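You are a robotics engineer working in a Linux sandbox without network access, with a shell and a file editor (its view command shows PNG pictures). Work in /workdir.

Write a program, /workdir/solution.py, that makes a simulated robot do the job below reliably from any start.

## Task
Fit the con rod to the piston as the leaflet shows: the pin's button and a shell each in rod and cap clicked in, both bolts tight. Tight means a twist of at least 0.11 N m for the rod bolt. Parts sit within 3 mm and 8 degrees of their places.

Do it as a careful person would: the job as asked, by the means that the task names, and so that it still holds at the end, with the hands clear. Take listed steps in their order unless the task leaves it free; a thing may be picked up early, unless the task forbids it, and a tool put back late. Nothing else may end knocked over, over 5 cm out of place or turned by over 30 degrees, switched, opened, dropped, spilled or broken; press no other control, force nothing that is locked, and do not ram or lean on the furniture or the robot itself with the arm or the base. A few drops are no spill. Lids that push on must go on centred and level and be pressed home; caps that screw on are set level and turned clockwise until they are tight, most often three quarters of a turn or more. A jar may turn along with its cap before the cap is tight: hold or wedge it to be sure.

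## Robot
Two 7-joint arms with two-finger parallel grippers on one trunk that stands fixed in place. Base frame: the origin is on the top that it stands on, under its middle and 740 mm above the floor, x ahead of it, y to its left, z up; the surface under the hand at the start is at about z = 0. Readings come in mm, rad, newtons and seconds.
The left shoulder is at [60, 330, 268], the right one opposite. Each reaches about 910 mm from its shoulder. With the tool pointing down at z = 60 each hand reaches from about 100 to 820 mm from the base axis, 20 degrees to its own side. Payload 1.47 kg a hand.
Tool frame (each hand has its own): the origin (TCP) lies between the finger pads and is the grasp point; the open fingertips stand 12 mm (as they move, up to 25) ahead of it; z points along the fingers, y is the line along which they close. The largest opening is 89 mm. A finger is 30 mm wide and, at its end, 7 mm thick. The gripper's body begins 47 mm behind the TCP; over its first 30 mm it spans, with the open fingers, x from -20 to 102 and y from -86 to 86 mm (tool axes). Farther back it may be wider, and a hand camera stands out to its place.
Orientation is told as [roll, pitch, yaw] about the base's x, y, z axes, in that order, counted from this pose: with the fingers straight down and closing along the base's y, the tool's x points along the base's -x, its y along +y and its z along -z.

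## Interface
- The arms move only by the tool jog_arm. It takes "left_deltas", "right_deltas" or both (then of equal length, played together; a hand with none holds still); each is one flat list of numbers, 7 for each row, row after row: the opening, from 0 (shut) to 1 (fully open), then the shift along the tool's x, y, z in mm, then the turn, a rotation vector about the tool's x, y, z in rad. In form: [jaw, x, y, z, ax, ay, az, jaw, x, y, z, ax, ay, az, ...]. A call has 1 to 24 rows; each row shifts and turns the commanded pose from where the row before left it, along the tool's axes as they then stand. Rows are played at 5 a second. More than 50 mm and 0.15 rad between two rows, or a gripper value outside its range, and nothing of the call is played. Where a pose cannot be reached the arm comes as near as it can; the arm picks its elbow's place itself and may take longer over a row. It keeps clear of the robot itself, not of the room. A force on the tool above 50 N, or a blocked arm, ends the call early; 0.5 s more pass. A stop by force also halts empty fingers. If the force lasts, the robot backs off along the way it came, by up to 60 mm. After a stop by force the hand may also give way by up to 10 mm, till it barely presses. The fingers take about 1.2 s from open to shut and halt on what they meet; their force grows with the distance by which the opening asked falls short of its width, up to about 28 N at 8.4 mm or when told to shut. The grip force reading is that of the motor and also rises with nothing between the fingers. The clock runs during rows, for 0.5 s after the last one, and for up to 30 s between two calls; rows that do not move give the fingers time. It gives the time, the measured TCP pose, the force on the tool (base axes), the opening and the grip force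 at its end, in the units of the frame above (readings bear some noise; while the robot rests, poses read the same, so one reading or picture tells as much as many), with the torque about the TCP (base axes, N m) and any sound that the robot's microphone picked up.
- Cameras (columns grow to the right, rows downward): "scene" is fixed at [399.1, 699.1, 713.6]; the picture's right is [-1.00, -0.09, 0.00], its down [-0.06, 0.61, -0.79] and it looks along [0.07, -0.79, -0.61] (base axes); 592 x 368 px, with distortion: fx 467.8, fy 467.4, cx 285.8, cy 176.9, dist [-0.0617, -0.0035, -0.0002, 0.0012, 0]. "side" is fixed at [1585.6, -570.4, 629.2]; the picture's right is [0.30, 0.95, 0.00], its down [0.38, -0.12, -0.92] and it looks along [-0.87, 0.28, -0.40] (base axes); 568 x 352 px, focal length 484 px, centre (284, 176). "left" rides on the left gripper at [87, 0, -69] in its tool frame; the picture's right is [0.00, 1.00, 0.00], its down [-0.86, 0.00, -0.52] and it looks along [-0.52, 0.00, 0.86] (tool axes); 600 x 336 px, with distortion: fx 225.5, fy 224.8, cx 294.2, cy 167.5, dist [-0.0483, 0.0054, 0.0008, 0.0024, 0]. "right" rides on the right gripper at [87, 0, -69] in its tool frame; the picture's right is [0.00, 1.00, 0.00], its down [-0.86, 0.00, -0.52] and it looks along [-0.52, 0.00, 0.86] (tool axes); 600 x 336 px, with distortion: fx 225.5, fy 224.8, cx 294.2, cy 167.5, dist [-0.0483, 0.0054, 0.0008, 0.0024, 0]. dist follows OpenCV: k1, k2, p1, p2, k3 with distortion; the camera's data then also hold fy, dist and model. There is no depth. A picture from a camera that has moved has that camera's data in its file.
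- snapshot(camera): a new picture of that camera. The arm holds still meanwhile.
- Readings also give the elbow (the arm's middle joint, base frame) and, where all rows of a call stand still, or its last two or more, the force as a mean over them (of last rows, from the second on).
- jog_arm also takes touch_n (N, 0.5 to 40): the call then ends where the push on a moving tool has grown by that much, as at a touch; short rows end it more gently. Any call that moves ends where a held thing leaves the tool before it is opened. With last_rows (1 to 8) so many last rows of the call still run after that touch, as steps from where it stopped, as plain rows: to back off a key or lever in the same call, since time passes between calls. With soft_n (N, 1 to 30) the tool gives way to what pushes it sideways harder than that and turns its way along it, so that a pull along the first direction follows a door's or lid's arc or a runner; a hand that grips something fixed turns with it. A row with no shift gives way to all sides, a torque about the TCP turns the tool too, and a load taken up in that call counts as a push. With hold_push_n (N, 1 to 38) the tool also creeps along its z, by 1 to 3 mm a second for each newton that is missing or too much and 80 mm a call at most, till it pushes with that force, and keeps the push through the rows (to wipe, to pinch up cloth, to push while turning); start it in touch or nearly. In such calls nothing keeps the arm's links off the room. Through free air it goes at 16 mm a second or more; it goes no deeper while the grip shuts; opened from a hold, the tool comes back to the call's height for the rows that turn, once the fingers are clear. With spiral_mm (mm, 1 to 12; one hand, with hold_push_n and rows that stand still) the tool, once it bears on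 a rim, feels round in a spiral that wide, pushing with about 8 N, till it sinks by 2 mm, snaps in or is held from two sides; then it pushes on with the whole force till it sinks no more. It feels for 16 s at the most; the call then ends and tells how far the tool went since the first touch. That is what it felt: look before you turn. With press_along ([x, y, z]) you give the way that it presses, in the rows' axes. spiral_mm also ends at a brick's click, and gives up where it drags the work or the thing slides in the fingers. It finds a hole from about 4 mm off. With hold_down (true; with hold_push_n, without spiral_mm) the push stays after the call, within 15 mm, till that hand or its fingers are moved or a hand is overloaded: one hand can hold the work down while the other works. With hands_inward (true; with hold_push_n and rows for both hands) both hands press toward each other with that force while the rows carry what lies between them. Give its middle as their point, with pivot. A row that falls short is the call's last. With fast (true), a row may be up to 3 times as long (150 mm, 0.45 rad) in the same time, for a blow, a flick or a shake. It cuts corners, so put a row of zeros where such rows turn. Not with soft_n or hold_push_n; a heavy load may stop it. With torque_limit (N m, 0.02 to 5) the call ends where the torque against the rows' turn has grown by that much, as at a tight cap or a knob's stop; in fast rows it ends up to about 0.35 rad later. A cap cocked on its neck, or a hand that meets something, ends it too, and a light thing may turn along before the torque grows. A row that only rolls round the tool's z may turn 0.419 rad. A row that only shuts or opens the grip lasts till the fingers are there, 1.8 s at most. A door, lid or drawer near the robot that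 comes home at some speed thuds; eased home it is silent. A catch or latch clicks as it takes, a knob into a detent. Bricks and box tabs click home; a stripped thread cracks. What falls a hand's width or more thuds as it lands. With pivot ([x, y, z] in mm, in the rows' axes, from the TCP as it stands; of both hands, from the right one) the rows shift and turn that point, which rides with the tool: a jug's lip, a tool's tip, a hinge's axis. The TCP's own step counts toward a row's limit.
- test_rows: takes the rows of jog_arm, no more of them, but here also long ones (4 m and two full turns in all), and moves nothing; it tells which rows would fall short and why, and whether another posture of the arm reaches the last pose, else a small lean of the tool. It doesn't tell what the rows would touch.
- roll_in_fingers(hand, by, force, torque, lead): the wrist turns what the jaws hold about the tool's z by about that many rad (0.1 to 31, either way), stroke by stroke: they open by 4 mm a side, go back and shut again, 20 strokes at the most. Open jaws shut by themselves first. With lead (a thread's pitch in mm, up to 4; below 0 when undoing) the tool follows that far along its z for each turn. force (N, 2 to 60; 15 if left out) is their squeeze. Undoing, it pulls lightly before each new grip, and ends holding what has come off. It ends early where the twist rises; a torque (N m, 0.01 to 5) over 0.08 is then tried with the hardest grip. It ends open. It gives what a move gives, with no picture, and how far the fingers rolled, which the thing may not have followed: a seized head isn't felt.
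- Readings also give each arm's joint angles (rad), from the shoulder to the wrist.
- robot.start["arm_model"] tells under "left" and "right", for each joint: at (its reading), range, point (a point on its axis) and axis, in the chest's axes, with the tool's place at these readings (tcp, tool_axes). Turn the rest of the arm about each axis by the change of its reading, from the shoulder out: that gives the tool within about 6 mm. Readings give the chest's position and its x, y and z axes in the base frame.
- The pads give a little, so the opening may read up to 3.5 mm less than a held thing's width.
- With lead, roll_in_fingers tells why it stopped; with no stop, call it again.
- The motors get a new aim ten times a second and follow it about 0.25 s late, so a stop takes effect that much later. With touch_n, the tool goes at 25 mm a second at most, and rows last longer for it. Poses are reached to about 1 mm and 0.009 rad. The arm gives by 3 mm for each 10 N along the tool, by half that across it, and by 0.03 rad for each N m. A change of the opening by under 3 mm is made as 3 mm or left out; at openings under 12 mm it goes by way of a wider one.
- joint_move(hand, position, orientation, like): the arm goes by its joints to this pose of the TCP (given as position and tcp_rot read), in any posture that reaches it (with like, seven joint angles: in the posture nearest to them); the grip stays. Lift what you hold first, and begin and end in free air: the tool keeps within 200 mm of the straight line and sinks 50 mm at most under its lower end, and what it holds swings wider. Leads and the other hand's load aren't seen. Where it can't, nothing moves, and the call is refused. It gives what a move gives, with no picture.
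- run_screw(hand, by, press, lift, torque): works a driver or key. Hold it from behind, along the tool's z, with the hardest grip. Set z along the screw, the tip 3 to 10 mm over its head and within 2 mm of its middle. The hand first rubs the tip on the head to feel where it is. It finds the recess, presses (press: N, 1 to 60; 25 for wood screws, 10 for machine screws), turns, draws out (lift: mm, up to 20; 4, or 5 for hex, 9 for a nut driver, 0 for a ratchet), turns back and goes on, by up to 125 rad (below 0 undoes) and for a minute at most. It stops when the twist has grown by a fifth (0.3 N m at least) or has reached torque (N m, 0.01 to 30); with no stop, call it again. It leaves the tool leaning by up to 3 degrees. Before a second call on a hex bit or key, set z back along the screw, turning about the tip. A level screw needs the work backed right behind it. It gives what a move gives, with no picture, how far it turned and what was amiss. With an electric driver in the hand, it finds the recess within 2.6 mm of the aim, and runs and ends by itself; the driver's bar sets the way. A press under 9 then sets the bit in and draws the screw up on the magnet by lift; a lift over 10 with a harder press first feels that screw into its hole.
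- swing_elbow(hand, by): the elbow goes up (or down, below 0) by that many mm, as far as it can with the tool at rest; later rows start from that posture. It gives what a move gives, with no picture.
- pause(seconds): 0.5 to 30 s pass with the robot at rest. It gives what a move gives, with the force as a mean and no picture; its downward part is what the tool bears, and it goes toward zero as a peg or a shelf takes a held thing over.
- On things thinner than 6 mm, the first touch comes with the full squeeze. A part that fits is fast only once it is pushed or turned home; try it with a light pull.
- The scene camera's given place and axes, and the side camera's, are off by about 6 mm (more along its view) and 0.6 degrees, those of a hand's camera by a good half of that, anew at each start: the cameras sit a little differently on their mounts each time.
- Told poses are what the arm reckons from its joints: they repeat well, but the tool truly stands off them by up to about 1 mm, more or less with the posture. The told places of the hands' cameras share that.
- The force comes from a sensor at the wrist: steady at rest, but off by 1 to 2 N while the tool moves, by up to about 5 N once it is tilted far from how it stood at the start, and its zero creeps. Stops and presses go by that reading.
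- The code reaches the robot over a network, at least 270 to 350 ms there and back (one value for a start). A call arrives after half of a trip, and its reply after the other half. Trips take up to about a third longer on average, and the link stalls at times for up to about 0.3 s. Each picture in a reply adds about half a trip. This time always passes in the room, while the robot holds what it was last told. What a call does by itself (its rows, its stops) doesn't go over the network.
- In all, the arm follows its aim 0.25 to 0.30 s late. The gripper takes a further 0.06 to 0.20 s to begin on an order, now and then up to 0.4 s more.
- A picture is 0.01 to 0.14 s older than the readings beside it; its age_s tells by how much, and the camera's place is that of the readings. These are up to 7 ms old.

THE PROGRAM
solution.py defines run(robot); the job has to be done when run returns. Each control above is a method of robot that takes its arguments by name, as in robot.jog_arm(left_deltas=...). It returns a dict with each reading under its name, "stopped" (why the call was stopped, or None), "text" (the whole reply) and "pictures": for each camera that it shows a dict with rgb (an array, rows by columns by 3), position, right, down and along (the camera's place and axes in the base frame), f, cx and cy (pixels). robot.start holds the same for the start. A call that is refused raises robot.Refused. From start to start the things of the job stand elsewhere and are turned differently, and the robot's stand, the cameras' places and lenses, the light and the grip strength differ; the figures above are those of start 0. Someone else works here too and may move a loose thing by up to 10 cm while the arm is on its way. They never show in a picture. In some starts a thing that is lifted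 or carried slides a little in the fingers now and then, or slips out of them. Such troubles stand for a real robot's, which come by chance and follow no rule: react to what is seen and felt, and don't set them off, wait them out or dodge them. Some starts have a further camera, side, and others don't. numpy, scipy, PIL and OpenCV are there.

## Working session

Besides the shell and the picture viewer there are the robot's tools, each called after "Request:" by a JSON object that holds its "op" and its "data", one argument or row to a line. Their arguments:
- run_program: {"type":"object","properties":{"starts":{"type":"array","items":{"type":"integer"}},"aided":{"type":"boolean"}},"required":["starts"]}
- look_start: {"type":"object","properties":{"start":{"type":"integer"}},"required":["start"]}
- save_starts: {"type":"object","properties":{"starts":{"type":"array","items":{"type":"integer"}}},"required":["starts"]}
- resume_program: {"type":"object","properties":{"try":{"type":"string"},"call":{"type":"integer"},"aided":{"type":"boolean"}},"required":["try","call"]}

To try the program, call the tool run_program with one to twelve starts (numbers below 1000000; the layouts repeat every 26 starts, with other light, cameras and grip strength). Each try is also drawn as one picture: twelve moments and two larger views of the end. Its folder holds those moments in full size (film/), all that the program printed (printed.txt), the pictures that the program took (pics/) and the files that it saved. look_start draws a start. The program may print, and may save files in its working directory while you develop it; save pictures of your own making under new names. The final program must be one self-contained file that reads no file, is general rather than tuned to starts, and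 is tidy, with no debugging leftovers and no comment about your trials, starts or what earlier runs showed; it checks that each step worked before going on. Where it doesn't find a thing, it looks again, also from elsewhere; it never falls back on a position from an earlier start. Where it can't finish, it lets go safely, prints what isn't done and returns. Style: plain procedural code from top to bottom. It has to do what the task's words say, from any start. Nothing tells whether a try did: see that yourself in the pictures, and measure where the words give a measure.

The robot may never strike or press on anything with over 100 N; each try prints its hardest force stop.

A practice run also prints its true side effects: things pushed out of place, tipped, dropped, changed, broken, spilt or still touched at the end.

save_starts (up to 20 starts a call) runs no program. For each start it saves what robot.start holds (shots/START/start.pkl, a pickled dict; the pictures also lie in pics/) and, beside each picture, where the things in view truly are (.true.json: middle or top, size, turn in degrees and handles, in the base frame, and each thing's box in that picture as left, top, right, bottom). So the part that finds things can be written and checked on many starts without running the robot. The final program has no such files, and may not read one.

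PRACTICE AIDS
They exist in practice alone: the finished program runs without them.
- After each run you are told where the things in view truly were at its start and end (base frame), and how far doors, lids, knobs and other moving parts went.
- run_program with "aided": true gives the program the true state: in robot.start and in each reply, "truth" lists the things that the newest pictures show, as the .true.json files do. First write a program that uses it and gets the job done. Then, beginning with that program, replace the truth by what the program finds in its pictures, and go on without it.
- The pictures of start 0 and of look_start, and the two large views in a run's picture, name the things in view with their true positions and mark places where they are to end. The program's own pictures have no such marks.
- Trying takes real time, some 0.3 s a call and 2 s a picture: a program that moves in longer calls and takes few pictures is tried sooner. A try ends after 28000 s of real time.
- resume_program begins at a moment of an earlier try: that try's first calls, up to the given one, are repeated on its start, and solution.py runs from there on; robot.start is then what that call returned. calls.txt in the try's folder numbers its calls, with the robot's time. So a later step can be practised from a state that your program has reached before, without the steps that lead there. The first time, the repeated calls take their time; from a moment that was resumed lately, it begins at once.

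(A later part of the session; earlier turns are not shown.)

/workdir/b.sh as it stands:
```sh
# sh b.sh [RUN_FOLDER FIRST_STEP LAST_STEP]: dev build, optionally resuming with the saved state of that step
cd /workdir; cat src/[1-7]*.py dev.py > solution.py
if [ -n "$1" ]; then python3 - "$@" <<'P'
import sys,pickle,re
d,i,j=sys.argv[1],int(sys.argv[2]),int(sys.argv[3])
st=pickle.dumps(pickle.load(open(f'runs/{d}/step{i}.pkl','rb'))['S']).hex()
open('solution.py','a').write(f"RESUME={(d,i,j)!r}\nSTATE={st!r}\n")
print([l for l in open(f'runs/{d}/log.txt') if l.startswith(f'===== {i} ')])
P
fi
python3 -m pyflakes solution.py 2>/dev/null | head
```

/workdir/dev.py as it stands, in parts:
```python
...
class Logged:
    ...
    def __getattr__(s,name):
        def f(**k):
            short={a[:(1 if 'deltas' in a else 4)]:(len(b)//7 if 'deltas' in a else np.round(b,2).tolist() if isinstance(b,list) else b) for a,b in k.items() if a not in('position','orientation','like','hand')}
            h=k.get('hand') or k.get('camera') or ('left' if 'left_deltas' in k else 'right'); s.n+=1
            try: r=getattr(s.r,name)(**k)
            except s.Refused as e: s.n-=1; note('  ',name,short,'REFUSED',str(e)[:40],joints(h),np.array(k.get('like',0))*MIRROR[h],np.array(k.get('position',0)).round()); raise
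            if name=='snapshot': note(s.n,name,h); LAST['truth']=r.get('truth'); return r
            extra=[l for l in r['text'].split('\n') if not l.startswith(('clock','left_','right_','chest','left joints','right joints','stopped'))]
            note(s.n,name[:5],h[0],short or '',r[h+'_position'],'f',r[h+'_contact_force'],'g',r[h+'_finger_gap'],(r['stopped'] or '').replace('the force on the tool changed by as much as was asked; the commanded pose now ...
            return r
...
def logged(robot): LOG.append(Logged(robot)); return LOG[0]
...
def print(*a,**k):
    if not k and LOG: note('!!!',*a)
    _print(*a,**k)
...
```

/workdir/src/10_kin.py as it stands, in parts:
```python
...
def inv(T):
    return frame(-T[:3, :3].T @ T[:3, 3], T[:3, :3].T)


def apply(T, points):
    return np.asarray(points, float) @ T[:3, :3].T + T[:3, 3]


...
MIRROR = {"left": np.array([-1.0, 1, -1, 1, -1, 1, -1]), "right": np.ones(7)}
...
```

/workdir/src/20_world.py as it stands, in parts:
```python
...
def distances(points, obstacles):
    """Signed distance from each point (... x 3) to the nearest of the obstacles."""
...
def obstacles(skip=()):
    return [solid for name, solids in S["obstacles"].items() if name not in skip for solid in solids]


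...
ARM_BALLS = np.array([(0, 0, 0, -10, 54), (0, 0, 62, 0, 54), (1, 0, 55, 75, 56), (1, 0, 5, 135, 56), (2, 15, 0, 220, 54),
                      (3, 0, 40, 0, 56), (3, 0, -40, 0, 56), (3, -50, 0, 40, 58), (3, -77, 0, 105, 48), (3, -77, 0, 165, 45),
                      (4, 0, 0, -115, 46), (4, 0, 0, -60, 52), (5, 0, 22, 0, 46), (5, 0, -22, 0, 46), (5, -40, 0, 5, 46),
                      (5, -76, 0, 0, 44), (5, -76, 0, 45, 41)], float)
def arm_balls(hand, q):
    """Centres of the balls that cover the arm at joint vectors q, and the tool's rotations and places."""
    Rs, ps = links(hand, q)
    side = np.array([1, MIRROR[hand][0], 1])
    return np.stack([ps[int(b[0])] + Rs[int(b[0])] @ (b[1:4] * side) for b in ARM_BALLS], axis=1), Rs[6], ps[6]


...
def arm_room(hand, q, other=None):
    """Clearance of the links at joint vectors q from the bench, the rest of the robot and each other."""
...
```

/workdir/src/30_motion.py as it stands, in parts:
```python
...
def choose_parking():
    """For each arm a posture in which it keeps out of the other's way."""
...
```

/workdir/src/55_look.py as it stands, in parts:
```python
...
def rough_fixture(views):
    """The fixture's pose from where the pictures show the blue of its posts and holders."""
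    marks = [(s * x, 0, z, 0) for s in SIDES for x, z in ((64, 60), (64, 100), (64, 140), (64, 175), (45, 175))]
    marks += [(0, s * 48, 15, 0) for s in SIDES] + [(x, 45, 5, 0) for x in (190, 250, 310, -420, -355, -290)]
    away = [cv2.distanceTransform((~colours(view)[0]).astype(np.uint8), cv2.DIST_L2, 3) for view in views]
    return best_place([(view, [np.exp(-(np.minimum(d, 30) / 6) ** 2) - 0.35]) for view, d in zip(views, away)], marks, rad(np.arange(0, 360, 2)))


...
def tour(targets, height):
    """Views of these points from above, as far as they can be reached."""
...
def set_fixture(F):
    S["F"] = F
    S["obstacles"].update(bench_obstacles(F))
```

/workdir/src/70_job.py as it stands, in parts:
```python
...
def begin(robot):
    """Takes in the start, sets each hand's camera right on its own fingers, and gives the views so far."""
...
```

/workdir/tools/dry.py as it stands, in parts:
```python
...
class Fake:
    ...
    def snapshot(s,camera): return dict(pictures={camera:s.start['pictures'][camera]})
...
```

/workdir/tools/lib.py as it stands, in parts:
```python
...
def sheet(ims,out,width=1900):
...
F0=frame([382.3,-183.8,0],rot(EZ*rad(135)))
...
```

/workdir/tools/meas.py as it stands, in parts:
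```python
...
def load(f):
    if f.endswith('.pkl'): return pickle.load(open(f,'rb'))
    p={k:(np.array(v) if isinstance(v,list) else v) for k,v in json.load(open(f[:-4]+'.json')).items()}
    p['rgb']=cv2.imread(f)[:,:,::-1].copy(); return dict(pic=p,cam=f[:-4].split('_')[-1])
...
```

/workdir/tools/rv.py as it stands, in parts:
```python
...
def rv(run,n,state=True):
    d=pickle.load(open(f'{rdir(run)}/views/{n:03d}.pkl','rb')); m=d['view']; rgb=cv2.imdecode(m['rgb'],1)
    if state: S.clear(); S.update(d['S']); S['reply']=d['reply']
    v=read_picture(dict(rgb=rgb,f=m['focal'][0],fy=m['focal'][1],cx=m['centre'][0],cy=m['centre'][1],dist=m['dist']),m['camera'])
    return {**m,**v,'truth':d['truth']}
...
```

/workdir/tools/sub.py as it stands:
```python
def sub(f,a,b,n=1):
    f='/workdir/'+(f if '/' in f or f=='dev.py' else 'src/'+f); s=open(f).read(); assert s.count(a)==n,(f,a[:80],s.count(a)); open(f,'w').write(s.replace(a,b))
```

```bash
cd /workdir && cat src/55_look.py src/57_find.py
```

```text
# ----------------------------------------------------------------------------------------------
# Taking pictures and finding the fixture
# ----------------------------------------------------------------------------------------------
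BENCH_LOW, BENCH_HIGH = np.array([-660.0, -248.0]), np.array([600.0, 500.0])  # in the fixture's frame


def told_camera(picture):
    return frame(picture["position"], axes(picture["along"], picture["down"]))


def gripper_prisms(hand):
    gap = reading(hand, "finger_gap")
    return placed(pose(hand), finger_prisms(gap) + knuckle_prisms(gap))


def hand_view(hand, picture):
    view = read_picture(picture, pose(hand) @ S["mount"][hand])
    gap = reading(hand, "finger_gap")
    gripper = gripper_prisms(hand) + (gripper_prisms(OTHER[hand]) if gap_between(*map(pose, HANDS))[0] < 200 else [])
    view.update(hand=hand, tool=pose(hand), gap=gap, gripper=gripper, arms=np.concatenate([whole_arm(OTHER[hand]), whole_arm(hand)[:12]]))
    return view


def look(hand):
    return hand_view(hand, S["robot"].snapshot(camera=hand)["pictures"][hand])


def mount_ways(view, shifts, turns):
    return freedoms(view["camera"][:3, 3], view["tool"][:3, :3], (shifts,) * 3, (turns,) * 3)


def finger_sight(view, ways):
    return view, shape(finger_prisms(view["gap"]), 0.8), view["tool"], ways, placed(view["tool"], knuckle_prisms(view["gap"]))


def correct_mount(views, move):
    """Corrects a hand's camera by the move that its first view took for the things that it shows."""
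    view = views[0]
    S["mount"][view["hand"]] = mount = inv(displaced(view["tool"], move)) @ view["camera"]
    for view in views:
        view["camera"] = view["tool"] @ mount


def calibrate_on_fingers(views):
    """Finds how a hand's camera sits on its mount from pictures of the hand's own fingers."""
    sights = [finger_sight(view, mount_ways(view, 4, 0.4)) for view in views]
    amount, _ = max((align(sights, True) for _ in range(5)), key=lambda found: found[1])
    correct_mount(views, amount @ sights[0][3])


def calibrate_on_fixture(views, F):
    """Fits the fixture's pose and both cameras' mounts together, and tells how well they fit."""
    for search in (True, False, False):
        if search:
            F = fit(views, SHAPES["fixture"], F, freedoms(F[:3, 3], np.eye(3), (6, 6, 0), (0, 0, 1.5)), placed(F, PRISMS["piston"]))[0]
        own = np.zeros((15, 6))
        own[12:] = freedoms(F[:3, 3], np.eye(3), (3, 3, 0), (0, 0, 0.5))
        sights, firsts = [], {}
        for view in views:
            ways = np.zeros((15, 6))
            ways[6 * HANDS.index(view["hand"]):][:6] = mount_ways(view, 1.5, 0.4)
            firsts.setdefault(view["hand"], ways)
            sights += [finger_sight(view, ways), (view, SHAPES["fixture"], F, ways + own, view["gripper"] + placed(F, PRISMS["piston"]))]
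        amount, quality = align(sights, False)
        F = displaced(F, amount @ own)
        for hand, ways in firsts.items():
            correct_mount([view for view in views if view["hand"] == hand], amount @ ways)
    return F, quality


def colours(view):
    """Where a picture is blue, and how green and how bright it is (as logarithms)."""
    r, g, b = np.moveaxis(cv2.GaussianBlur(view["rgb"], (0, 0), 0.7) + 4, 2, 0)
    return (b > 1.1 * g + 2) & (g > 1.08 * r + 3), np.log(g / r), np.log(r + g + b)


def best_place(evidence, marks, angles):
    """The pose on the bench at which the marks (x, y, z, layer) gather the most evidence, and how much.

    Evidence is a list of views, each with its layers: pictures of what speaks for a mark and against it."""
    step, pad, size = 6.0, 75, (150, 290)
    grid = np.stack(np.meshgrid(np.arange(-pad, size[0] + pad), np.arange(-pad, size[1] + pad) - size[1] // 2, indexing="ij"), axis=2) * step
    votes = {(z, layer): sum(sample(layers[layer], project(view, np.dstack([grid, np.full(grid.shape[:2], z)]))) for view, layers in evidence)
             for z, layer in {mark[2:] for mark in marks}}
    found = []
    for angle in angles:
        cells = pad + np.round(apply(turn(EZ, angle), np.array(marks)[:, :3]) / step).astype(int)
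        score = sum(votes[mark[2:]][i:i + size[0], j:j + size[1]] for mark, (i, j, _) in zip(marks, cells))
        i, j = np.unravel_index(score.argmax(), score.shape)
        found.append((shift(*grid[pad + i, pad + j]) @ turn(EZ, angle), score[i, j] / len(marks)))
    return max(found, key=lambda entry: entry[1])


def rough_fixture(views):
    """The fixture's pose from where the pictures show the blue of its posts and holders."""
    marks = [(s * x, 0, z, 0) for s in SIDES for x, z in ((64, 60), (64, 100), (64, 140), (64, 175), (45, 175))]
    marks += [(0, s * 48, 15, 0) for s in SIDES] + [(x, 45, 5, 0) for x in (190, 250, 310, -420, -355, -290)]
    away = [cv2.distanceTransform((~colours(view)[0]).astype(np.uint8), cv2.DIST_L2, 3) for view in views]
    return best_place([(view, [np.exp(-(np.minimum(d, 30) / 6) ** 2) - 0.35]) for view, d in zip(views, away)], marks, rad(np.arange(0, 360, 2)))


def view_options(target, distance, slants=(0, 25, 45), azimuths=np.arange(0, 360, 45)):
    """Tool poses from which a hand's camera looks at a point."""
    found = []
    for slant in rad(slants):
        for azimuth in rad(azimuths):
            ahead = np.sin(slant) * heading(azimuth) - np.cos(slant) * EZ
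            down = np.cos(slant) * heading(azimuth) + np.sin(slant) * EZ
            for side in SIDES if slant else (1,):
                T = frame(target - distance * ahead, axes(ahead, side * down)) @ inv(S["told mount"]["right"])
                room, height = tool_room([T], gripper_balls(FULL_GAP))
                if min(room[0] - 15, height[0] - S["unknown height"] - 15) > 0:
                    found.append({"poses": [T], "cost": 2.5 * abs(slant - rad(slants[0])) + max(1 - room[0] / 60, 0)})
    return found


def view_from(option):
    hand = take_up(option)
    if hand in S["held"]:
        return examine(hand)
    if reading(hand, "finger_gap") < FULL_GAP - 4:
        set_gap(hand, FULL_GAP)
    return look(hand)


def tour(targets, height):
    """Views of these points from above, as far as they can be reached."""
    hands = list(S["held"]) or HANDS
    options = [cheapest(view_options(target, height) + view_options(target, height + 120, (40, 55)), hands) for target in targets]
    views = []
    for option in sorted(filter(None, options), key=lambda o: o["hand"]):
        try:
            views.append(view_from(cheapest([option], [option["hand"]]) or option))
        except Trouble as trouble:
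            print("a view is left out:", trouble)
    return views


def set_fixture(F):
    S["F"] = F
    S["obstacles"].update(bench_obstacles(F))


# ----------------------------------------------------------------------------------------------
# Finding the loose parts
# ----------------------------------------------------------------------------------------------
def solid_prisms(solid):
    """An obstacle as prisms, in slices so that it still shows where it reaches behind a camera."""
    T, half, radius = solid
    levels = np.linspace(-half[2], half[2], int(half[2] / 25) + 2)
    return placed(T, [tube(*zs, radius) if radius else cuboid(*zip(-half[:2], half[:2]), zs) for zs in zip(levels, levels[1:])])


def standing(skip=()):
    """Prisms of all that stands on the bench for good, or has been fitted, and can hide a part."""
    found = [p for name in (*robot_obstacles(), "cartons") for solid in S["obstacles"][name] for p in solid_prisms(solid)]
    return found + [p for name, (kind, T) in S["fitted"].items() if name not in skip for p in placed(T, PRISMS[kind])]


def arm_mask(view):
    mask = silhouette(view, view["gripper"])
    depth = apply(inv(view["camera"]), view["arms"][:, :3])[:, 2]
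    for ball in view["arms"][depth > view["arms"][:, 3]]:
        across = axes(ball[:3] - view["camera"][:3, 3], EY + 0.3 * EX)[:, :2]
        cv2.fillConvexPoly(mask, np.round(project(view, ball[:3] + circle(ball[3] + 4) @ across.T)).astype(np.int32), 1)
    return mask


def read_bench(view):
    """Adds to a view which pixels show free bench top, and how much each differs from the mat (0 to 1)."""
    blue, green, bright = colours(view)
    rows, columns = green.shape
    pixels = np.stack(np.meshgrid(np.arange(0, columns, 4), np.arange(0, rows, 4)), axis=2) + 1.5
    spots = apply(inv(S["F"]), sight(view, pixels, 0))[..., :2]
    bench = np.all((spots > BENCH_LOW) & (spots < BENCH_HIGH), axis=2).astype(np.uint8)
    covered = cv2.dilate(arm_mask(view) | silhouette(view, standing()), np.ones((5, 5), np.uint8))
    free = (cv2.resize(bench, None, fx=4, fy=4, interpolation=cv2.INTER_NEAREST)[:rows, :columns] > 0) & (covered == 0)
    mat = free & ~blue & (green > 0.6 * np.median(green[free])) if free.any() else free
    usual = []
    for layer in (green, bright):
        small = [cv2.resize((mat * a).astype(np.float32), None, fx=0.25, fy=0.25, interpolation=cv2.INTER_AREA) for a in (layer, 1)]
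        total, share = (cv2.GaussianBlur(a, (0, 0), 3.5) + 0.01 * cv2.GaussianBlur(a, (0, 0), 15) + 1e-5 * a.mean() for a in small)
        usual.append(cv2.resize(total / np.maximum(share, 1e-12), (columns, rows)))
    greyer = np.clip(((usual[0] - green) / np.maximum(usual[0], 0.15) - 0.25) / 0.5, 0, 1)
    lit = np.clip((np.abs(bright - usual[1]) - 0.2) / 0.5, 0, 1)
    view.update(free=free.astype(np.float32), green=green, shade=bright - usual[1], foreign=((1 - (1 - greyer) * (1 - lit)) * free * ~blue).astype(np.float32))
    return view


def find_leaflet(views):
    """The leaflet's pose, from a pale board that has the green mat before it and beside it, and how well that fits."""
    evidence = []
    for view in map(read_bench, views):
        usual = np.percentile(view["green"][view["free"] > 0], 75) if view["free"].any() else 1.0
        mat = np.clip(view["green"] / usual * 4 - 1.5, 0, 1).astype(np.float32)
        evidence.append((view, [(1 - mat) * view["free"] - 2 * mat, (2 * mat - 1) * view["free"]]))
    marks = [(x, -95 + 0.72 * z, z, 0) for x in (-200, -100, 0, 100, 200) for z in (10, 80, 160, 250)]
    marks += [(x, -108, 0, 1) for x in np.arange(-200, 201, 40)] + [(s * 222, y, 0, 1) for s in SIDES for y in (-100, -80)]
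    ahead = np.arctan2(S["F"][1, 0], S["F"][0, 0])
    T, score = best_place(evidence, marks, ahead + rad(np.arange(-50, 51, 2)))
    return fit(views, SHAPES["leaflet"], T, freedoms(T[:3, 3], np.eye(3), (5, 5, 0), (0, 0, 1.2)))[0], score


def surface_points(kind):
    """Points spread over a part's surface, in its own frame."""
    found = []
    for p in PRISMS[kind]:
        grid = np.stack(np.meshgrid(*[np.arange(a + 0.7, b, 1.5) for a, b in zip(p["a"].min(axis=0), p["a"].max(axis=0))]), axis=2).reshape(-1, 2)
        grid = grid[within(p, grid)]
        levels = np.linspace(p["low"] + 0.5, p["high"] - 0.5, int((p["high"] - p["low"]) / 1.5) + 1)
        found.append(apply(p["T"], np.c_[np.tile(grid, (len(levels), 1)), np.repeat(levels, len(grid))]))
    found = np.concatenate(found)
    return found[RANDOM.permutation(len(found))[:2500]]


POINTS = {kind: surface_points(kind) for kind in RESTS}
SIZE = {kind: norm(POINTS[kind] - MIDDLE[kind], axis=1).max() for kind in RESTS}


def stencil(view, kind, T, scale):
    """A part's outline in a view shrunk by scale, with a band round it, and the pixel of its first corner."""
    pixels = (project(view, apply(T, POINTS[kind])) + 0.5) / scale - 0.5
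    corner = np.floor(pixels.min(axis=0)).astype(int) - 4
    cells = np.round(pixels - corner).astype(int)
    inside = np.zeros(cells.max(axis=0)[::-1] + 5, np.uint8)
    inside[cells[:, 1], cells[:, 0]] = 1
    inside = cv2.morphologyEx(inside, cv2.MORPH_CLOSE, np.ones((3, 3), np.uint8))
    return inside.astype(np.float32), (cv2.dilate(inside, np.ones((7, 7), np.uint8)) - inside).astype(np.float32), corner


def cut(image, first, size):
    return sample(image, np.stack(np.meshgrid(np.arange(size[0]), np.arange(size[1])), axis=2) + first)


def guesses(view, wanted, near=None, radius=0.0):
    """Poses at which parts of the wanted kinds and rests would explain a patch that differs from the mat."""
    labels, _ = ndimage.label(ndimage.binary_closing(view["foreign"] > 0.5, iterations=2))
    found = []
    for number, box in enumerate(ndimage.find_objects(labels), 1):
        pixels = np.argwhere(labels[box] == number)[:, ::-1] + [box[1].start, box[0].start]
        spot = sight(view, pixels.mean(axis=0), 12)
        ray = spot - view["camera"][:3, 3]
        grain = (ray @ view["camera"][:3, 2]) / view["focal"][0]
        if grain > 2.6 or -ray[2] < 0.45 * norm(ray) or (near is not None and norm((spot - near)[:2]) > radius + 40):
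            continue
        scale = max(1.0, 1.5 / grain)
        shrunk = [cv2.resize(view[name], None, fx=1 / scale, fy=1 / scale, interpolation=cv2.INTER_AREA) for name in ("foreign", "free")]
        low, high = pixels.min(axis=0) / scale, pixels.max(axis=0) / scale
        for kind, rest in wanted:
            lying, period, rarity = RESTS[kind][rest]
            span = 1.3 * SIZE[kind] / grain / scale + 8
            first = np.minimum(low - span, high - 1.7 * span).astype(int)
            seen, known = (cut(image, first, np.maximum(high + span, low + 1.7 * span) - first) for image in shrunk)
            tries = []
            for angle in rad(np.arange(0, period or 1, 10 if SIZE[kind] > 28 else 15)):
                T = turn(EZ, angle) @ lying
                T = moved(T, (spot - apply(T, MIDDLE[kind])) * [1, 1, 0])
                inside, band, corner = stencil(view, kind, T, scale)
                if not 0.2 < len(pixels) / scale ** 2 / inside.sum() < (60 if rarity < 1 else 3) or np.any(np.greater(inside.shape, seen.shape)):
                    break
                hit, spill, shown = (cv2.matchTemplate(a, b, cv2.TM_CCORR) for a, b in ((seen, inside), (seen, band), (known, inside)))
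                overlap = hit / (0.7 * shown + 0.3 * inside.sum() + spill)
                row, column = np.unravel_index(overlap.argmax(), overlap.shape)
                middle = apply(T, MIDDLE[kind])
                there = sight(view, project(view, middle) + (first + [column, row] - corner) * scale, middle[2])
                tries.append({"overlap": overlap[row, column], "kind": kind, "rest": rest, "T": moved(T, there - middle)})
            found += sorted(tries, key=lambda guess: -guess["overlap"])[:1]
    return [guess for guess in found if guess["overlap"] > 0.3]


def centre(part):
    return apply(part["T"], MIDDLE[part["kind"]])


def looks(views, part):
    """How well a part covers what differs from the mat, how much of it is seen, and how red and how bright it is."""
    sums = np.zeros(5)
    for view in views:
        if framed(view, project(view, centre(part)), 0):
            scale = max(1.0, 250 / norm(centre(part) - view["camera"][:3, 3]))
            inside, band, corner = stencil(view, part["kind"], part["T"], scale)
            area = (np.stack(np.meshgrid(*[np.arange(n) for n in inside.shape[::-1]]), axis=2) + corner + 0.5) * scale - 0.5
            foreign, free, green, shade = (sample(view[name], area) for name in ("foreign", "free", "green", "shade"))
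            hit = foreign * inside
            sums += np.array([hit.sum(), (free * inside).sum(), (foreign * band).sum(), (hit * green).sum(), (hit * shade).sum()]) * scale ** 2
    hit, shown, spill, green, shade = sums
    return hit / (shown + spill + 5), shown, -green / (hit + 1), shade / (hit + 1)


def judge(views, part):
    """The part fitted to the views that show it, with a score from 0 to 1; None if they show too little of it."""
    views = [view for view in views if framed(view, project(view, centre(part)), -10)]
    if looks(views, part)[1] < 25:
        return None
    model = SHAPES[part["kind"]]
    level = fit(views, model, part["T"], freedoms(centre(part), np.eye(3), (2, 2, 0.7), (0, 0, 5)))
    leaning = fit(views, model, level[0], freedoms(centre(part), np.eye(3), (1, 1, 1.5), (5, 5, 3)))
    T, quality = leaning if leaning[1] > level[1] + 0.05 else level
    return {**part, "T": T, "score": quality * likeness(views, {**part, "T": T})}


def identify(views, part):
    """Like judge, but unless the part fits very well as it is, it is tried in all the ways that it can lie."""
    kind, best = part["kind"], judge(views, part)
    if not best or best["score"] > 0.45:
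        return best
    ahead, target = (best["T"] @ inv(RESTS[kind][part["rest"]][0]))[:3, 0], project(views[-1], apply(best["T"], POINTS[kind])).mean(axis=0)
    for rest, (lying, period, _) in enumerate(RESTS[kind]):
        for angle in rad(np.arange(0, period or 1, 15 if SIZE[kind] < 20 else 180)):
            T = turn(EZ, angle + np.arctan2(ahead[1], ahead[0])) @ lying
            middle = apply(T, POINTS[kind].mean(axis=0))
            guess = {**part, "rest": rest, "T": moved(T, sight(views[-1], target, middle[2]) - middle)}
            other = judge(views, guess) if likeness(views, guess) > best["score"] else None
            best = other if other and other["score"] > best["score"] + 0.02 else best
    return best


def likeness(views, part):
    overlap, shown, red, shade = looks(views, part)
    usual_red, usual_shade = TINTS[part["kind"]]
    tint = np.exp(-((red - usual_red) / 0.25) ** 2 - ((shade - usual_shade) / 0.7) ** 2)
    return overlap * tint * shown / (shown + 25) * (1 - 0.15 * RESTS[part["kind"]][part["rest"]][2])


def touching(a, b):
    if norm(centre(a) - centre(b)) > SIZE[a["kind"]] + SIZE[b["kind"]]:
        return False
    gaps = cdist(*[apply(part["T"], POINTS[part["kind"]][:400])[:, :2] for part in (a, b)])
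    return max(np.mean(gaps.min(axis=0) < 3), np.mean(gaps.min(axis=1) < 3)) > 0.25


def boxes(kind, T):
    return [block(T @ p["T"], (*p["a"].min(axis=0), p["low"]), (*p["a"].max(axis=0), p["high"])) for p in PRISMS[kind]]


def set_loose(parts):
    S["loose"] = [{**part, "name": f"loose {number}"} for number, part in enumerate(parts)]
    S["obstacles"] = {name: solids for name, solids in S["obstacles"].items() if not name.startswith("loose")}
    S["obstacles"].update({part["name"]: boxes(part["kind"], part["T"]) for part in S["loose"]})


def review(views, near=None, radius=0.0):
    """Brings the list of loose parts up to date with these views, near a point or all over the bench."""
    views = [read_bench(view) for view in views]
    wanted = [(kind, rest) for kind in set(S["to fit"]) for rest, (_, _, rarity) in enumerate(RESTS[kind]) if rarity < 1 or kind in S["dropped"]]
    fresh = []
    for guess in sorted((g for view in views for g in guesses(view, wanted, near, radius)), key=lambda g: -g["overlap"]):
        if not any((g["kind"], g["rest"]) == (guess["kind"], guess["rest"]) and norm(centre(g) - centre(guess)) < 6 for g in fresh):
            fresh.append(guess)
    found, kept = [], []
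    for part in S["loose"]:
        close = near is not None and norm((centre(part) - near)[:2]) < radius
        found.append(close and judge(views, part) or {**part, "score": min(part["score"], 0.25)})
    for like, guess in sorted(((likeness(views, guess), guess) for guess in fresh), key=lambda entry: -entry[0]):
        if like > 0.22 and not any(part["score"] > 0.7 * like and touching(part, guess) for part in found):
            found += filter(None, [judge(views, guess)])
    for part in sorted(found, key=lambda p: -p["score"] * SIZE[p["kind"]] ** 0.25):
        same = sum(other["kind"] == part["kind"] for other in kept)
        if part["score"] > 0.1 and same < S["to fit"].count(part["kind"]) and not any(touching(part, other) for other in kept):
            kept.append(part)
    set_loose(kept)
```

```bash
cd /workdir && head -40 runs/028_start5/log.txt | cut -c1-130 | grep -v "snapshot"; ls runs/028_start5/views | head -20; cat tools/rv.py; sed -n 14,17p runs/028_start5/calls.txt | cut -c1-400
```

```text
1 jog_a l l: 1 [319.1 -30.1 373.1] f [0.0 0.0 0.1] g 88.8  
2 jog_a l l: 2 [319.1 -30.1 373.1] f [-0.1 -0.1 -0.1] g 45.6  
4 jog_a l l: 2 [319.1 -30.1 373.0] f [0.1 0.0 0.0] g 13.6  
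6 jog_a r r: 1 [343.5 -310.1 373.0] f [0.0 -0.2 -0.2] g 88.8  
7 jog_a r r: 2 [343.5 -310.1 372.9] f [0.1 -0.1 0.0] g 45.2  
9 jog_a r r: 2 [343.5 -310.1 372.9] f [-0.1 -0.1 -0.1] g 14.4  
11 joint r [403.2 -182.1 600.9] f [-0.2 -0.1 -0.1] g 14.4  dq 0.03
12 joint r [330.4 -86.9 853.3] f [-0.4 -0.2 0.7] g 14.4  dq 0.04
13 joint r [415.9 -212.4 743.7] f [-0.2 0.3 0.1] g 14.4  dq 0.01
14 joint r [416.7 -369.9 633.7] f [0.0 -0.1 -0.2] g 14.4  dq 0.01
15 joint r [385.1 -439.7 578.2] f [-0.1 -0.3 -0.1] g 14.4 stopped right hand: the arm was blocked; the commanded pose is now the m
!!! a view is left out: the right arm was stopped on its way stopped right hand: the arm was blocked; the commanded pose is now th
16 joint l [352.0 373.8 479.1] f [-0.5 0.0 0.3] g 13.6 [hardest press of base trunk or arm so far: 44 N stops so far: 1] dq 0.01
17 joint l [60.8 589.4 437.6] f [-0.1 0.0 0.1] g 13.6 [hardest press of base trunk or arm so far: 44 N stops so far: 1] dq 0.14
18 joint r [472.5 -422.0 533.8] f [0.0 -0.1 0.1] g 14.4 [hardest press of base trunk or arm so far: 44 N stops so far: 1] dq 0.02
19 joint r [548.4 -393.3 476.7] f [-0.6 -0.3 0.1] g 14.4 [hardest press of base trunk or arm so far: 44 N stops so far: 1] dq 0.01
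20 joint r [611.4 -355.2 407.2] f [0.1 -0.1 -0.3] g 14.4 [hardest press of base trunk or arm so far: 44 N stops so far: 1] dq 0.11
21 joint r [657.4 -309.9 325.5] f [0.0 -0.1 -0.1] g 14.4 [hardest press of base trunk or arm so far: 44 N stops so far: 1] dq 0.02
22 jog_a r r: 2 [657.4 -310.2 325.5] f [0.1 0.0 0.0] g 88.8 [hardest press of base trunk or arm so far: 44 N stops so far: 1] 
24 joint r [603.1 -462.2 382.4] f [0.2 0.2 -0.8] g 88.8 [hardest press of base trunk or arm so far: 44 N stops so far: 1] dq 0.01
25 joint r [503.2 -526.0 445.6] f [-0.1 -0.1 -0.2] g 88.8 [hardest press of base trunk or arm so far: 44 N stops so far: 1] dq 0.0
26 joint r [503.5 -525.6 325.2] f [0.1 0.0 0.0] g 88.8 [hardest press of base trunk or arm so far: 44 N stops so far: 1] dq 0.02
28 joint r [577.9 -395.8 421.1] f [-0.1 -0.2 0.0] g 88.8 [hardest press of base trunk or arm so far: 44 N stops so far: 1] dq 0.02
29 joint r [583.7 -258.1 537.1] f [0.0 -0.1 -0.2] g 88.8 [hardest press of base trunk or arm so far: 44 N stops so far: 1] dq 0.02
30 joint r [520.8 -142.0 661.2] f [-0.1 -0.1 -0.1] g 88.8 [hardest press of base trunk or arm so far: 44 N stops so far: 1] dq 0.0
31 joint r [402.0 -73.2 778.5] f [0.2 -0.5 0.1] g 88.8 [hardest press of base trunk or arm so far: 44 N stops so far: 1] dq 0.02
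32 joint r [485.8 -108.7 325.2] f [0.0 -0.2 0.1] g 88.8 [hardest press of base trunk or arm so far: 44 N stops so far: 1] dq 0.01
34 joint r [445.4 -193.1 383.0] f [-0.2 -0.1 0.3] g 88.8 [hardest press of base trunk or arm so far: 44 N stops so far: 1] dq 0.04
35 joint r [386.8 -249.9 398.0] f [0.0 -0.1 0.1] g 88.8 [hardest press of base trunk or arm so far: 44 N stops so far: 1] dq 0.01
36 joint r [330.0 -289.1 375.6] f [0.0 0.0 0.3] g 88.8 [hardest press of base trunk or arm so far: 44 N stops so far: 1] dq 0.03
37 joint r [277.3 -323.4 326.1] f [0.0 0.0 0.3] g 88.8 [hardest press of base trunk or arm so far: 44 N stops so far: 1] dq 0.01
39 joint r [252.4 -299.9 370.9] f [-0.6 -0.1 0.0] g 88.8 [hardest press of base trunk or arm so far: 44 N stops so far: 1] dq 0.04
003.pkl
005.pkl
008.pkl
010.pkl
023.pkl
027.pkl
033.pkl
038.pkl
044.pkl
048.pkl
050.pkl
061.pkl
067.pkl
069.pkl
074.pkl
079.pkl
087.pkl
090.pkl
092.pkl
097.pkl
import pickle,json,sys,os,glob,time
exec(open('/workdir/tools/lib.py').read().replace('[1-5]*','[1-7]*'))
def rdir(run): return sorted(glob.glob(f'/workdir/runs/{run}*'))[0]
def rv(run,n,state=True):
    d=pickle.load(open(f'{rdir(run)}/views/{n:03d}.pkl','rb')); m=d['view']; rgb=cv2.imdecode(m['rgb'],1)
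    if state: S.clear(); S.update(d['S']); S['reply']=d['reply']
    v=read_picture(dict(rgb=rgb,f=m['focal'][0],fy=m['focal'][1],cx=m['centre'][0],cy=m['centre'][1],dist=m['dist']),m['camera'])
    return {**m,**v,'truth':d['truth']}
def old(run,name,gap):
    r=rdir(run); d=pickle.load(open(r+'/end.pkl','rb')); S.update(d['S']); S['reply']=d['reply']
    p=json.load(open(f'{r}/pics/{name}.json')); p['rgb']=cv2.imread(f'{r}/pics/{name}.png')[:,:,::-1]; h=name.split('_')[1]
    tool=told_camera(p)@inv(S['told mount'][h]); v=read_picture(p,tool@S['mount'][h])
    v.update(hand=h,tool=tool,gap=gap,gripper=placed(tool,finger_prisms(gap)+knuckle_prisms(gap)),arms=np.zeros((0,4))); return v
14 21.6 s joint_move
15 24.0 s joint_move
16 25.7 s joint_move
17 28.2 s joint_move
```

```bash
cd /workdir && cat tools/lib.py; python3 - <<'P'
import json,glob
for f in sorted(glob.glob('runs/028_start5/pics/*right.json'))[:8]:
    print(f)
import pickle
for n in (10,23):
    d=pickle.load(open(f'runs/028_start5/views/{n:03d}.pkl','rb')); print(d['S'].get('F'), d['reply']['right_joint angles'])
P
grep -n "^15 " runs/028_start5/log.txt; ls runs/028_start5 runs/028_start5/film; cat src/10_kin.py | sed -n 1,168p | grep -n "^def \|^[A-Z]" 
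```

```text
import pickle,json,sys,os,glob,time
for f in sorted(glob.glob('/workdir/src/[1-5]*.py')): exec(compile(open(f).read(),f,'exec'))
np.set_printoptions(precision=2,suppress=True,linewidth=170)
def camT(p): return frame(p['position'],Rotation.from_matrix(np.stack([p['right'],p['down'],p['along']],1)).as_matrix())
def ld(pat):
    f=glob.glob(pat if pat.startswith(('/','runs')) else 'runs/%s_*/s%s*.pkl'%tuple(pat.split(':')))[0]
    d=pickle.load(open(f,'rb')); d['name']=f; return d
def draw(view,items,scale=3,g=0.7,crop=None,pad=25):
    im=(255*(view['rgb'][:,:,::-1]/255.).clip(0,1)**g).astype(np.uint8)
    px=[seen_edges(view,m,T,c)[1] for m,T,c in items]
    if crop is None:
        a=np.concatenate(px) if px and sum(map(len,px)) else np.array([[0,0],[600,336]]); crop=[*np.maximum(a.min(0)-pad,0).astype(int),*(a.max(0)+pad).astype(int)]
    im=cv2.resize(im[crop[1]:crop[3],crop[0]:crop[2]],None,fx=scale,fy=scale,interpolation=cv2.INTER_CUBIC)
    for k,p in enumerate(px):
        for x,y in (p-crop[:2]+0.5)*scale: cv2.circle(im,(int(x),int(y)),0 if scale<3 else 1,[(0,0,255),(0,255,255),(255,0,255),(255,255,0)][k%4],-1)
    return im
def label(im,t): cv2.putText(im,t,(2,12),0,0.42,(0,0,0),3); cv2.putText(im,t,(2,12),0,0.42,(0,255,255),1); return im
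def sheet(ims,out,width=1900):
    rows=[[]]
    for i in ims:
        if rows[-1] and sum(j.shape[1]+3 for j in rows[-1])+i.shape[1]>width: rows.append([])
        rows[-1].append(i)
    def hcat(ims):
        h=max(i.shape[0] for i in ims); return np.hstack([np.pad(i,((0,h-i.shape[0]),(0,3),(0,0))) for i in ims])
    rows=[hcat(r) for r in rows]; w=max(r.shape[1] for r in rows)
    cv2.imwrite(out,np.vstack([np.pad(r,((0,3),(0,w-r.shape[1]),(0,0))) for r in rows]))
def vec2T(x): return frame(x[:3],rot(np.array(x[3:6])))
def T2vec(T): return np.r_[T[:3,3],np.degrees(rotvec(T[:3,:3]))]
F0=frame([382.3,-183.8,0],rot(EZ*rad(135)))
from scipy.spatial import cKDTree
from scipy.optimize import least_squares
NOM=frame([86.9,0,-69.2],rot(rad([-24.4,-24.4,87.6])))
def adjust(P,sig,obs,rounds=(3,2.5,2,1.5),quiet=False):
    """P: dict of numbers; sig: prior sigma of the free ones; obs: list of (view, f) with f(P)->(camera, model, T, cover)"""
    names=list(sig); x0=np.array([P[n] for n in names],float); sg=np.array([sig[n] for n in names]); x=x0.copy()
    for reach in rounds:
        cur={**P,**dict(zip(names,x))}; Js=[];rs=[];ws=[]
        for v,f in obs:
            used=set()
            class Spy(dict):
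                def __getitem__(s,k): used.add(k); return dict.__getitem__(s,k)
            C,m,T,cov=f(Spy(cur)); v['camera']=C; pts,px,n=seen_edges(v,m,T,cov)
            if len(pts)<5: continue
            off,cl=edge_offsets(v,px,n,reach); J=np.zeros((len(px),len(names)))
            loc=apply(inv(T),pts); i0=cKDTree(m['edges'][:,0]).query(loc)[1]; tang=m['edges'][i0,1]
            key=np.c_[loc,0.7*(m['edges'][i0,2]+m['edges'][i0,3])]
            for j,nm in enumerate(names):
                if nm not in used: continue
                e=min(0.05,sg[j]*0.1); C2,m2,T2,_=f({**cur,nm:cur[nm]+e}); v['camera']=C2
                if m2 is m: l2=loc
                else:
                    dd,i=cKDTree(np.c_[m2['edges'][:,0],0.7*(m2['edges'][:,2]+m2['edges'][:,3])]).query(key); dl=m2['edges'][i,0]-loc; dl-=np.sum(dl*tang,1)[:,None]*tang
                    dl[norm(dl,axis=1)>4*e]=0; l2=loc+dl
                J[:,j]=np.sum((project(v,apply(T2,l2))-px)*n,1)/e
            v['camera']=C; Js.append(J); rs.append(off); ws.append(cl*min(1,150/len(cl)))
        J=np.concatenate(Js)*sg; r=np.concatenate(rs); w0=np.concatenate(ws); st=np.zeros(len(x))
        for _ in range(5):
            w=w0/(1+((r-J@st)/(0.3*reach))**2); H=J.T@(J*w[:,None])+np.eye(len(x)); st=np.linalg.solve(H,J.T@(w*r)-(x-x0)/sg)
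        x=x+st*sg
    sd=np.sqrt(np.diag(np.linalg.inv(H)))*sg
    if not quiet: print('  '.join(f'{n}={a:.2f}±{b:.2f}' for n,a,b in zip(names,x,sd) if not n.startswith('_')), 'rms',np.sqrt(np.sum(w*r*r)/w.sum()).round(2))
    return {**P,**dict(zip(names,x))}
_cache={}
def cached(fn,*a,spacing=1.5):
    k=(fn.__name__,)+tuple(a)
    if k not in _cache:
        if len(_cache)>400: _cache.clear()
        _cache[k]=shape(fn(*a),spacing)
    return _cache[k]
def six(P,k): return frame([P[k+str(i)] for i in range(3)],rot(rad([P[k+str(i)] for i in range(3,6)])))
def add6(P,sig,k,st,sr,val=(0,)*6):
    for i,s in enumerate(list(np.broadcast_to(st,3))+list(np.broadcast_to(sr,3))):
        P[k+str(i)]=val[i]
        if s>0: sig[k+str(i)]=s
def mountP(P,k): D=six(P,k); return frame(NOM[:3,3]+D[:3,3],D[:3,:3]@NOM[:3,:3])
import re
def load_dump(path):
    d=pickle.load(open(path,'rb')); S.clear(); S.update(d['S']); S['reply']=d['reply']
    def fat(v): return {**v,**read_picture(dict(rgb=v['rgb'],f=v['focal'][0],fy=v['focal'][1],cx=v['centre'][0],cy=v['centre'][1],dist=v['dist']),v['camera'])}
    return [fat(v) for v in d['views']]
KIND={'con rod':'rod','gudgeon pin':'pin','rod cap':'cap','ring dowel':'dowel','pin button':'button','copper bearing shell':'copper shell','bright bearing shell':'bright shell','rod bolt':'bolt','leaflet':'leaflet','slipper piston':'piston','parts carton':'carton'}
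def truth(s):
    T={}
    for k in range(s%26,40,26):
      for f in glob.glob(f'/workdir/shots/{k}/pics/*.true.json'):
        for t in json.load(open(f))['things']: T[(t['name'],tuple(t['centre']))]={**t,'kind':KIND[t['name']]}
    return list(T.values())
def true_F(s):
    p=[t for t in truth(s) if t['kind']=='piston'][0]; return frame([*p['centre'][:2],0],rot(EZ*rad(p['yaw'])))
runs/028_start5/pics/000_right.json
runs/028_start5/pics/009_right.json
runs/028_start5/pics/012_right.json
runs/028_start5/pics/029_right.json
runs/028_start5/pics/034_right.json
runs/028_start5/pics/042_right.json
runs/028_start5/pics/048_right.json
runs/028_start5/pics/057_right.json
None [1.304, -0.972, -0.641, 2.14, -0.536, 1.829, -2.386]
[[  -0.7193398    -0.69465837    0.          378.        ]
 [   0.69465837   -0.7193398     0.         -180.        ]
 [   0.            0.            1.            0.        ]
 [   0.            0.            0.            1.        ]] [0.506, 0.162, -0.363, 1.723, -0.457, 0.981, 1.145]
15:15 joint r [385.1 -439.7 578.2] f [-0.1 -0.3 -0.1] g 14.4 stopped right hand: the arm was blocked; the commanded pose is now the measured one [the right forearm leant on something up to 46 N hardest press of base trunk or arm so far: 44 N stops so far: 1] dq 0.17
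runs/028_start5:
calls.txt
dbg
end.pkl
film
film.png
log.txt
pics
printed.txt
solution.py
step0.pkl
step1.pkl
step10.pkl
step2.pkl
step3.pkl
step4.pkl
step5.pkl
step6.pkl
step7.pkl
step8.pkl
step9.pkl
views

runs/028_start5/film:
00_0s.png
01_38s.png
02_72s.png
03_119s.png
04_168s.png
05_240s.png
06_334s.png
07_465s.png
08_642s.png
09_751s.png
10_879s.png
11_1096s.png
10:EX, EY, EZ = np.eye(3)
11:DOWN = np.diag([-1.0, 1.0, -1.0])
12:HANDS = ("left", "right")
13:OTHER = {"left": "right", "right": "left"}
18:def unit(v):
23:def rot(vector):
27:def rotvec(R):
31:def frame(p=(0, 0, 0), R=None):
39:def shift(x=0.0, y=0.0, z=0.0):
43:def turn(axis, angle):
47:def inv(T):
51:def apply(T, points):
55:def moved(T, offset):
59:def axes(z, y):
66:def heading(angle):
70:def gap_between(A, B):
74:def blend(A, B, s):
82:MIRROR = {"left": np.array([-1.0, 1, -1, 1, -1, 1, -1]), "right": np.ones(7)}
83:SHOULDER = {"left": np.array([60.0, 330, 268]), "right": np.array([60.0, -330, 268])}
84:UPPER_ARM = np.array([52.5, 0, 293.0])
85:FOREARM = np.array([-77.5, 0, 342.5])
86:WRIST = np.array([-76.0, 0, 246.8])
87:FLANGE_TO_TOOL = np.diag([-1.0, -1.0, 1.0])
88:Q_LOW = np.array([-3.054, -2.024, -3.054, -0.052, -3.054, -1.658, -3.054])
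89:Q_HIGH = np.array([3.054, 2.059, 3.054, 3.159, 3.054, 3.106, 3.054])
92:def about(axis, angles):
103:def links(hand, q):
116:def tool_pose(hand, q):
121:def postures(hand, T, count=48):
153:def joint_room(q):
157:def follow(hand, q, T):
```

```bash
cd /workdir && cat > solution.py <<'P'
def run(robot):
    s=robot.start
    print({k:v for k,v in s.items() if 'joint' in k or 'elbow' in k or 'position' in k})
    for c in ('scene','side'):
        try: robot.snapshot(camera=c)
        except Exception as e: print(e)
P
```

```text
(no output)
```

Request:
{"op": "resume_program", "data": {
  "try": "028_start5",
  "call": 15
}}

```text
start 5: the program ran to its end; ended at 25 s after 2 calls; force stops 0; side effects: none; picture: runs/029_start5/film.png
truly, at the start (base frame, mm): con rod middle [642.0, -225.0, 12.0], turned 45.0 degrees; gudgeon pin middle [312.0, 0.0, 26.0], turned 135.0 degrees; rod cap middle [345.0, -321.0, 17.0], turned 172.0 degrees; ring dowel middle [370.0, -31.0, 8.0], turned 153.0 degrees; ring dowel middle [203.0, 47.0, 8.0], turned 76.0 degrees; pin button middle [272.0, -98.0, 10.0], turned 55.0 degrees; copper bearing shell middle [391.0, -408.0, 13.0], turned 142.0 degrees; bright bearing shell middle [514.0, -89.0, 13.0], turned 100.0 degrees; rod bolt middle [205.0, 130.0, 6.0], turned 89.0 degrees; rod bolt middle [201.0, -157.0, 6.0], turned -97.0 degrees; slipper piston middle [382.0, -184.0, 45.0], turned 135.0 degrees; leaflet middle [398.0, -631.0, 133.0], turned 129.0 degrees
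truly, at the end (base frame, mm): con rod middle [642.0, -225.0, 12.0], turned 45.0 degrees; gudgeon pin middle [312.0, 0.0, 26.0], turned 135.0 degrees; rod cap middle [345.0, -321.0, 17.0], turned 172.0 degrees; ring dowel middle [370.0, -31.0, 8.0], turned 153.0 degrees; ring dowel middle [203.0, 47.0, 8.0], turned 76.0 degrees; pin button middle [272.0, -98.0, 10.0], turned 55.0 degrees; copper bearing shell middle [391.0, -408.0, 13.0], turned 142.0 degrees; bright bearing shell middle [514.0, -89.0, 13.0], turned 100.0 degrees; rod bolt middle [205.0, 130.0, 6.0], turned 89.0 degrees; rod bolt middle [201.0, -157.0, 6.0], turned -97.0 degrees; slipper piston middle [382.0, -184.0, 45.0], turned 135.0 degrees
{'left_position': [319.2, -30.0, 373.0], 'left_joint angles': [0.852, -0.11, 0.087, 1.745, 0.009, 1.504, -2.203], 'left_elbow': [69.7, 312.1, 564.8], 'right_position': [385.2, -439.8, 578.3], 'right_joint angles': [0.271, -0.59, -0.351, 1.63, -0.162, 1.611, -2.747], 'right_elbow': [-53.0, -380.0, 539.0], 'chest position': [-0.0, 0.0, 267.8]}
```

```bash
cd /workdir && ls runs/029_start5/pics runs/029_start5/film; python3 - <<'P'
exec(open('tools/rv.py').read())
v=rv('028_start5',23)
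q=np.array([0.271, -0.59, -0.351, 1.63, -0.162, 1.611, -2.747])
c,R,p=arm_balls('right',q[None])
print(np.c_[c[0],ARM_BALLS[:,4],apply(inv(F0),c[0]), distances(c,obstacles(['right pedestal']))[0]-ARM_BALLS[:,4]].round())
ims=[cv2.resize(cv2.imread(f),None,fx=1.6,fy=1.6) for f in sorted(glob.glob('runs/029_start5/pics/*.png')) if 'scene' in f or 'side' in f][-2:]
sheet(ims,'v/a.png')
P
```

```text
runs/029_start5/film:
00_0s.png
01_6s.png
02_6s.png
03_12s.png
04_12s.png
05_17s.png
06_17s.png
07_24s.png
08_24s.png
09_24s.png
10_24s.png
11_25s.png

runs/029_start5/pics:
021_scene.json
021_scene.png
022_side.json
022_side.png
[[  60. -330.  258.   54.  125.  331.  258.  146.]
 [  43. -270.  268.   54.  178.  301.  268.  146.]
 [   5. -288.  330.   56.  193.  341.  330.  142.]
 [ -14. -345.  380.   56.  166.  394.  380.   88.]
 [ -45. -365.  459.   54.  174.  430.  459.   43.]
 [ -52. -341.  547.   56.  196.  418.  547.   45.]
 [ -54. -419.  531.   56.  142.  475.  531.  -13.]
 [ -42. -392.  601.   58.  153.  448.  601.   12.]
 [   2. -404.  655.   48.  113.  425.  655.   44.]
 [  54. -411.  683.   45.   72.  393.  683.   79.]
 [ 108. -418.  713.   46.   28.  359.  713.  111.]
 [ 157. -424.  739.   52.  -10.  330.  739.  134.]
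 [ 211. -409.  768.   46.  -38.  280.  768.  154.]
 [ 207. -453.  766.   46.  -66.  314.  766.  154.]
 [ 247. -436.  780.   46.  -82.  274.  780.  154.]
 [ 277. -440.  801.   44. -106.  255.  801.  156.]
 [ 297. -440.  760.   41. -120.  241.  760.  159.]]
```

View /workdir/v/a.png

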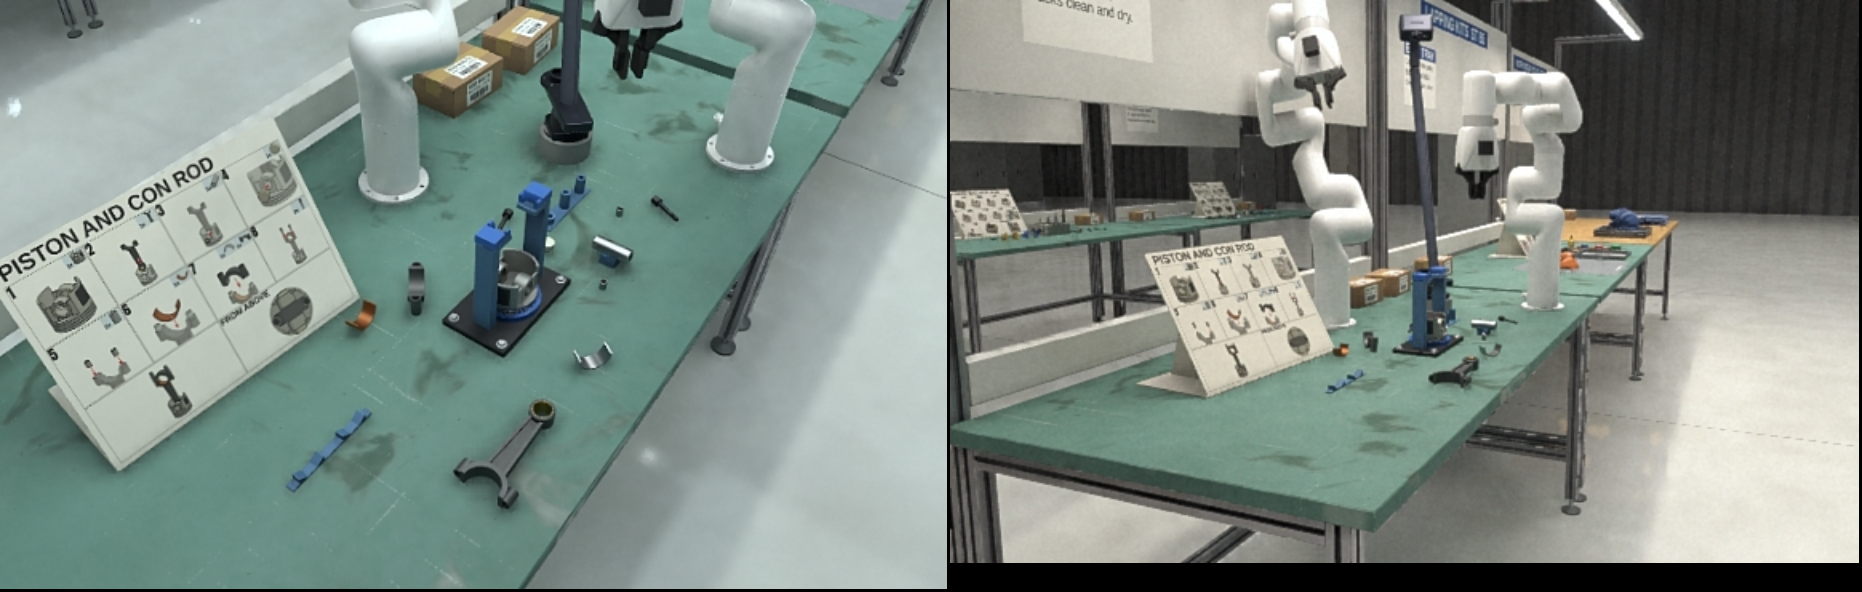

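```bash
cd /workdir && python3 - <<'P'
exec(open('tools/sub.py').read())
sub('dev.py',"""            extra=[l for l in""","""            if 'like' in k: open('jm.txt','a').write(' '.join(map(str,[s.n,h,*np.round(k['like'],3),*r[h+'_joint angles'],*(arm_room(h,np.array([k['like'],r[h+'_joint angles']])*MIRROR[h]).round() if 'F' in S else (0,0))]))+'\\n')
            extra=[l for l in""")
P
sh b.sh; cat >> solution.py <<'P'
def run(robot):
    robot=logged(robot); views=begin(robot)
    F = rough_fixture(views)[0]; set_fixture(F); choose_parking()
    global _go
    tour([apply(F, (u, v, 0)) for u in (-330, 0, 330) for v in (-100, 200)], 430)
P
```

```text
(no output)
```

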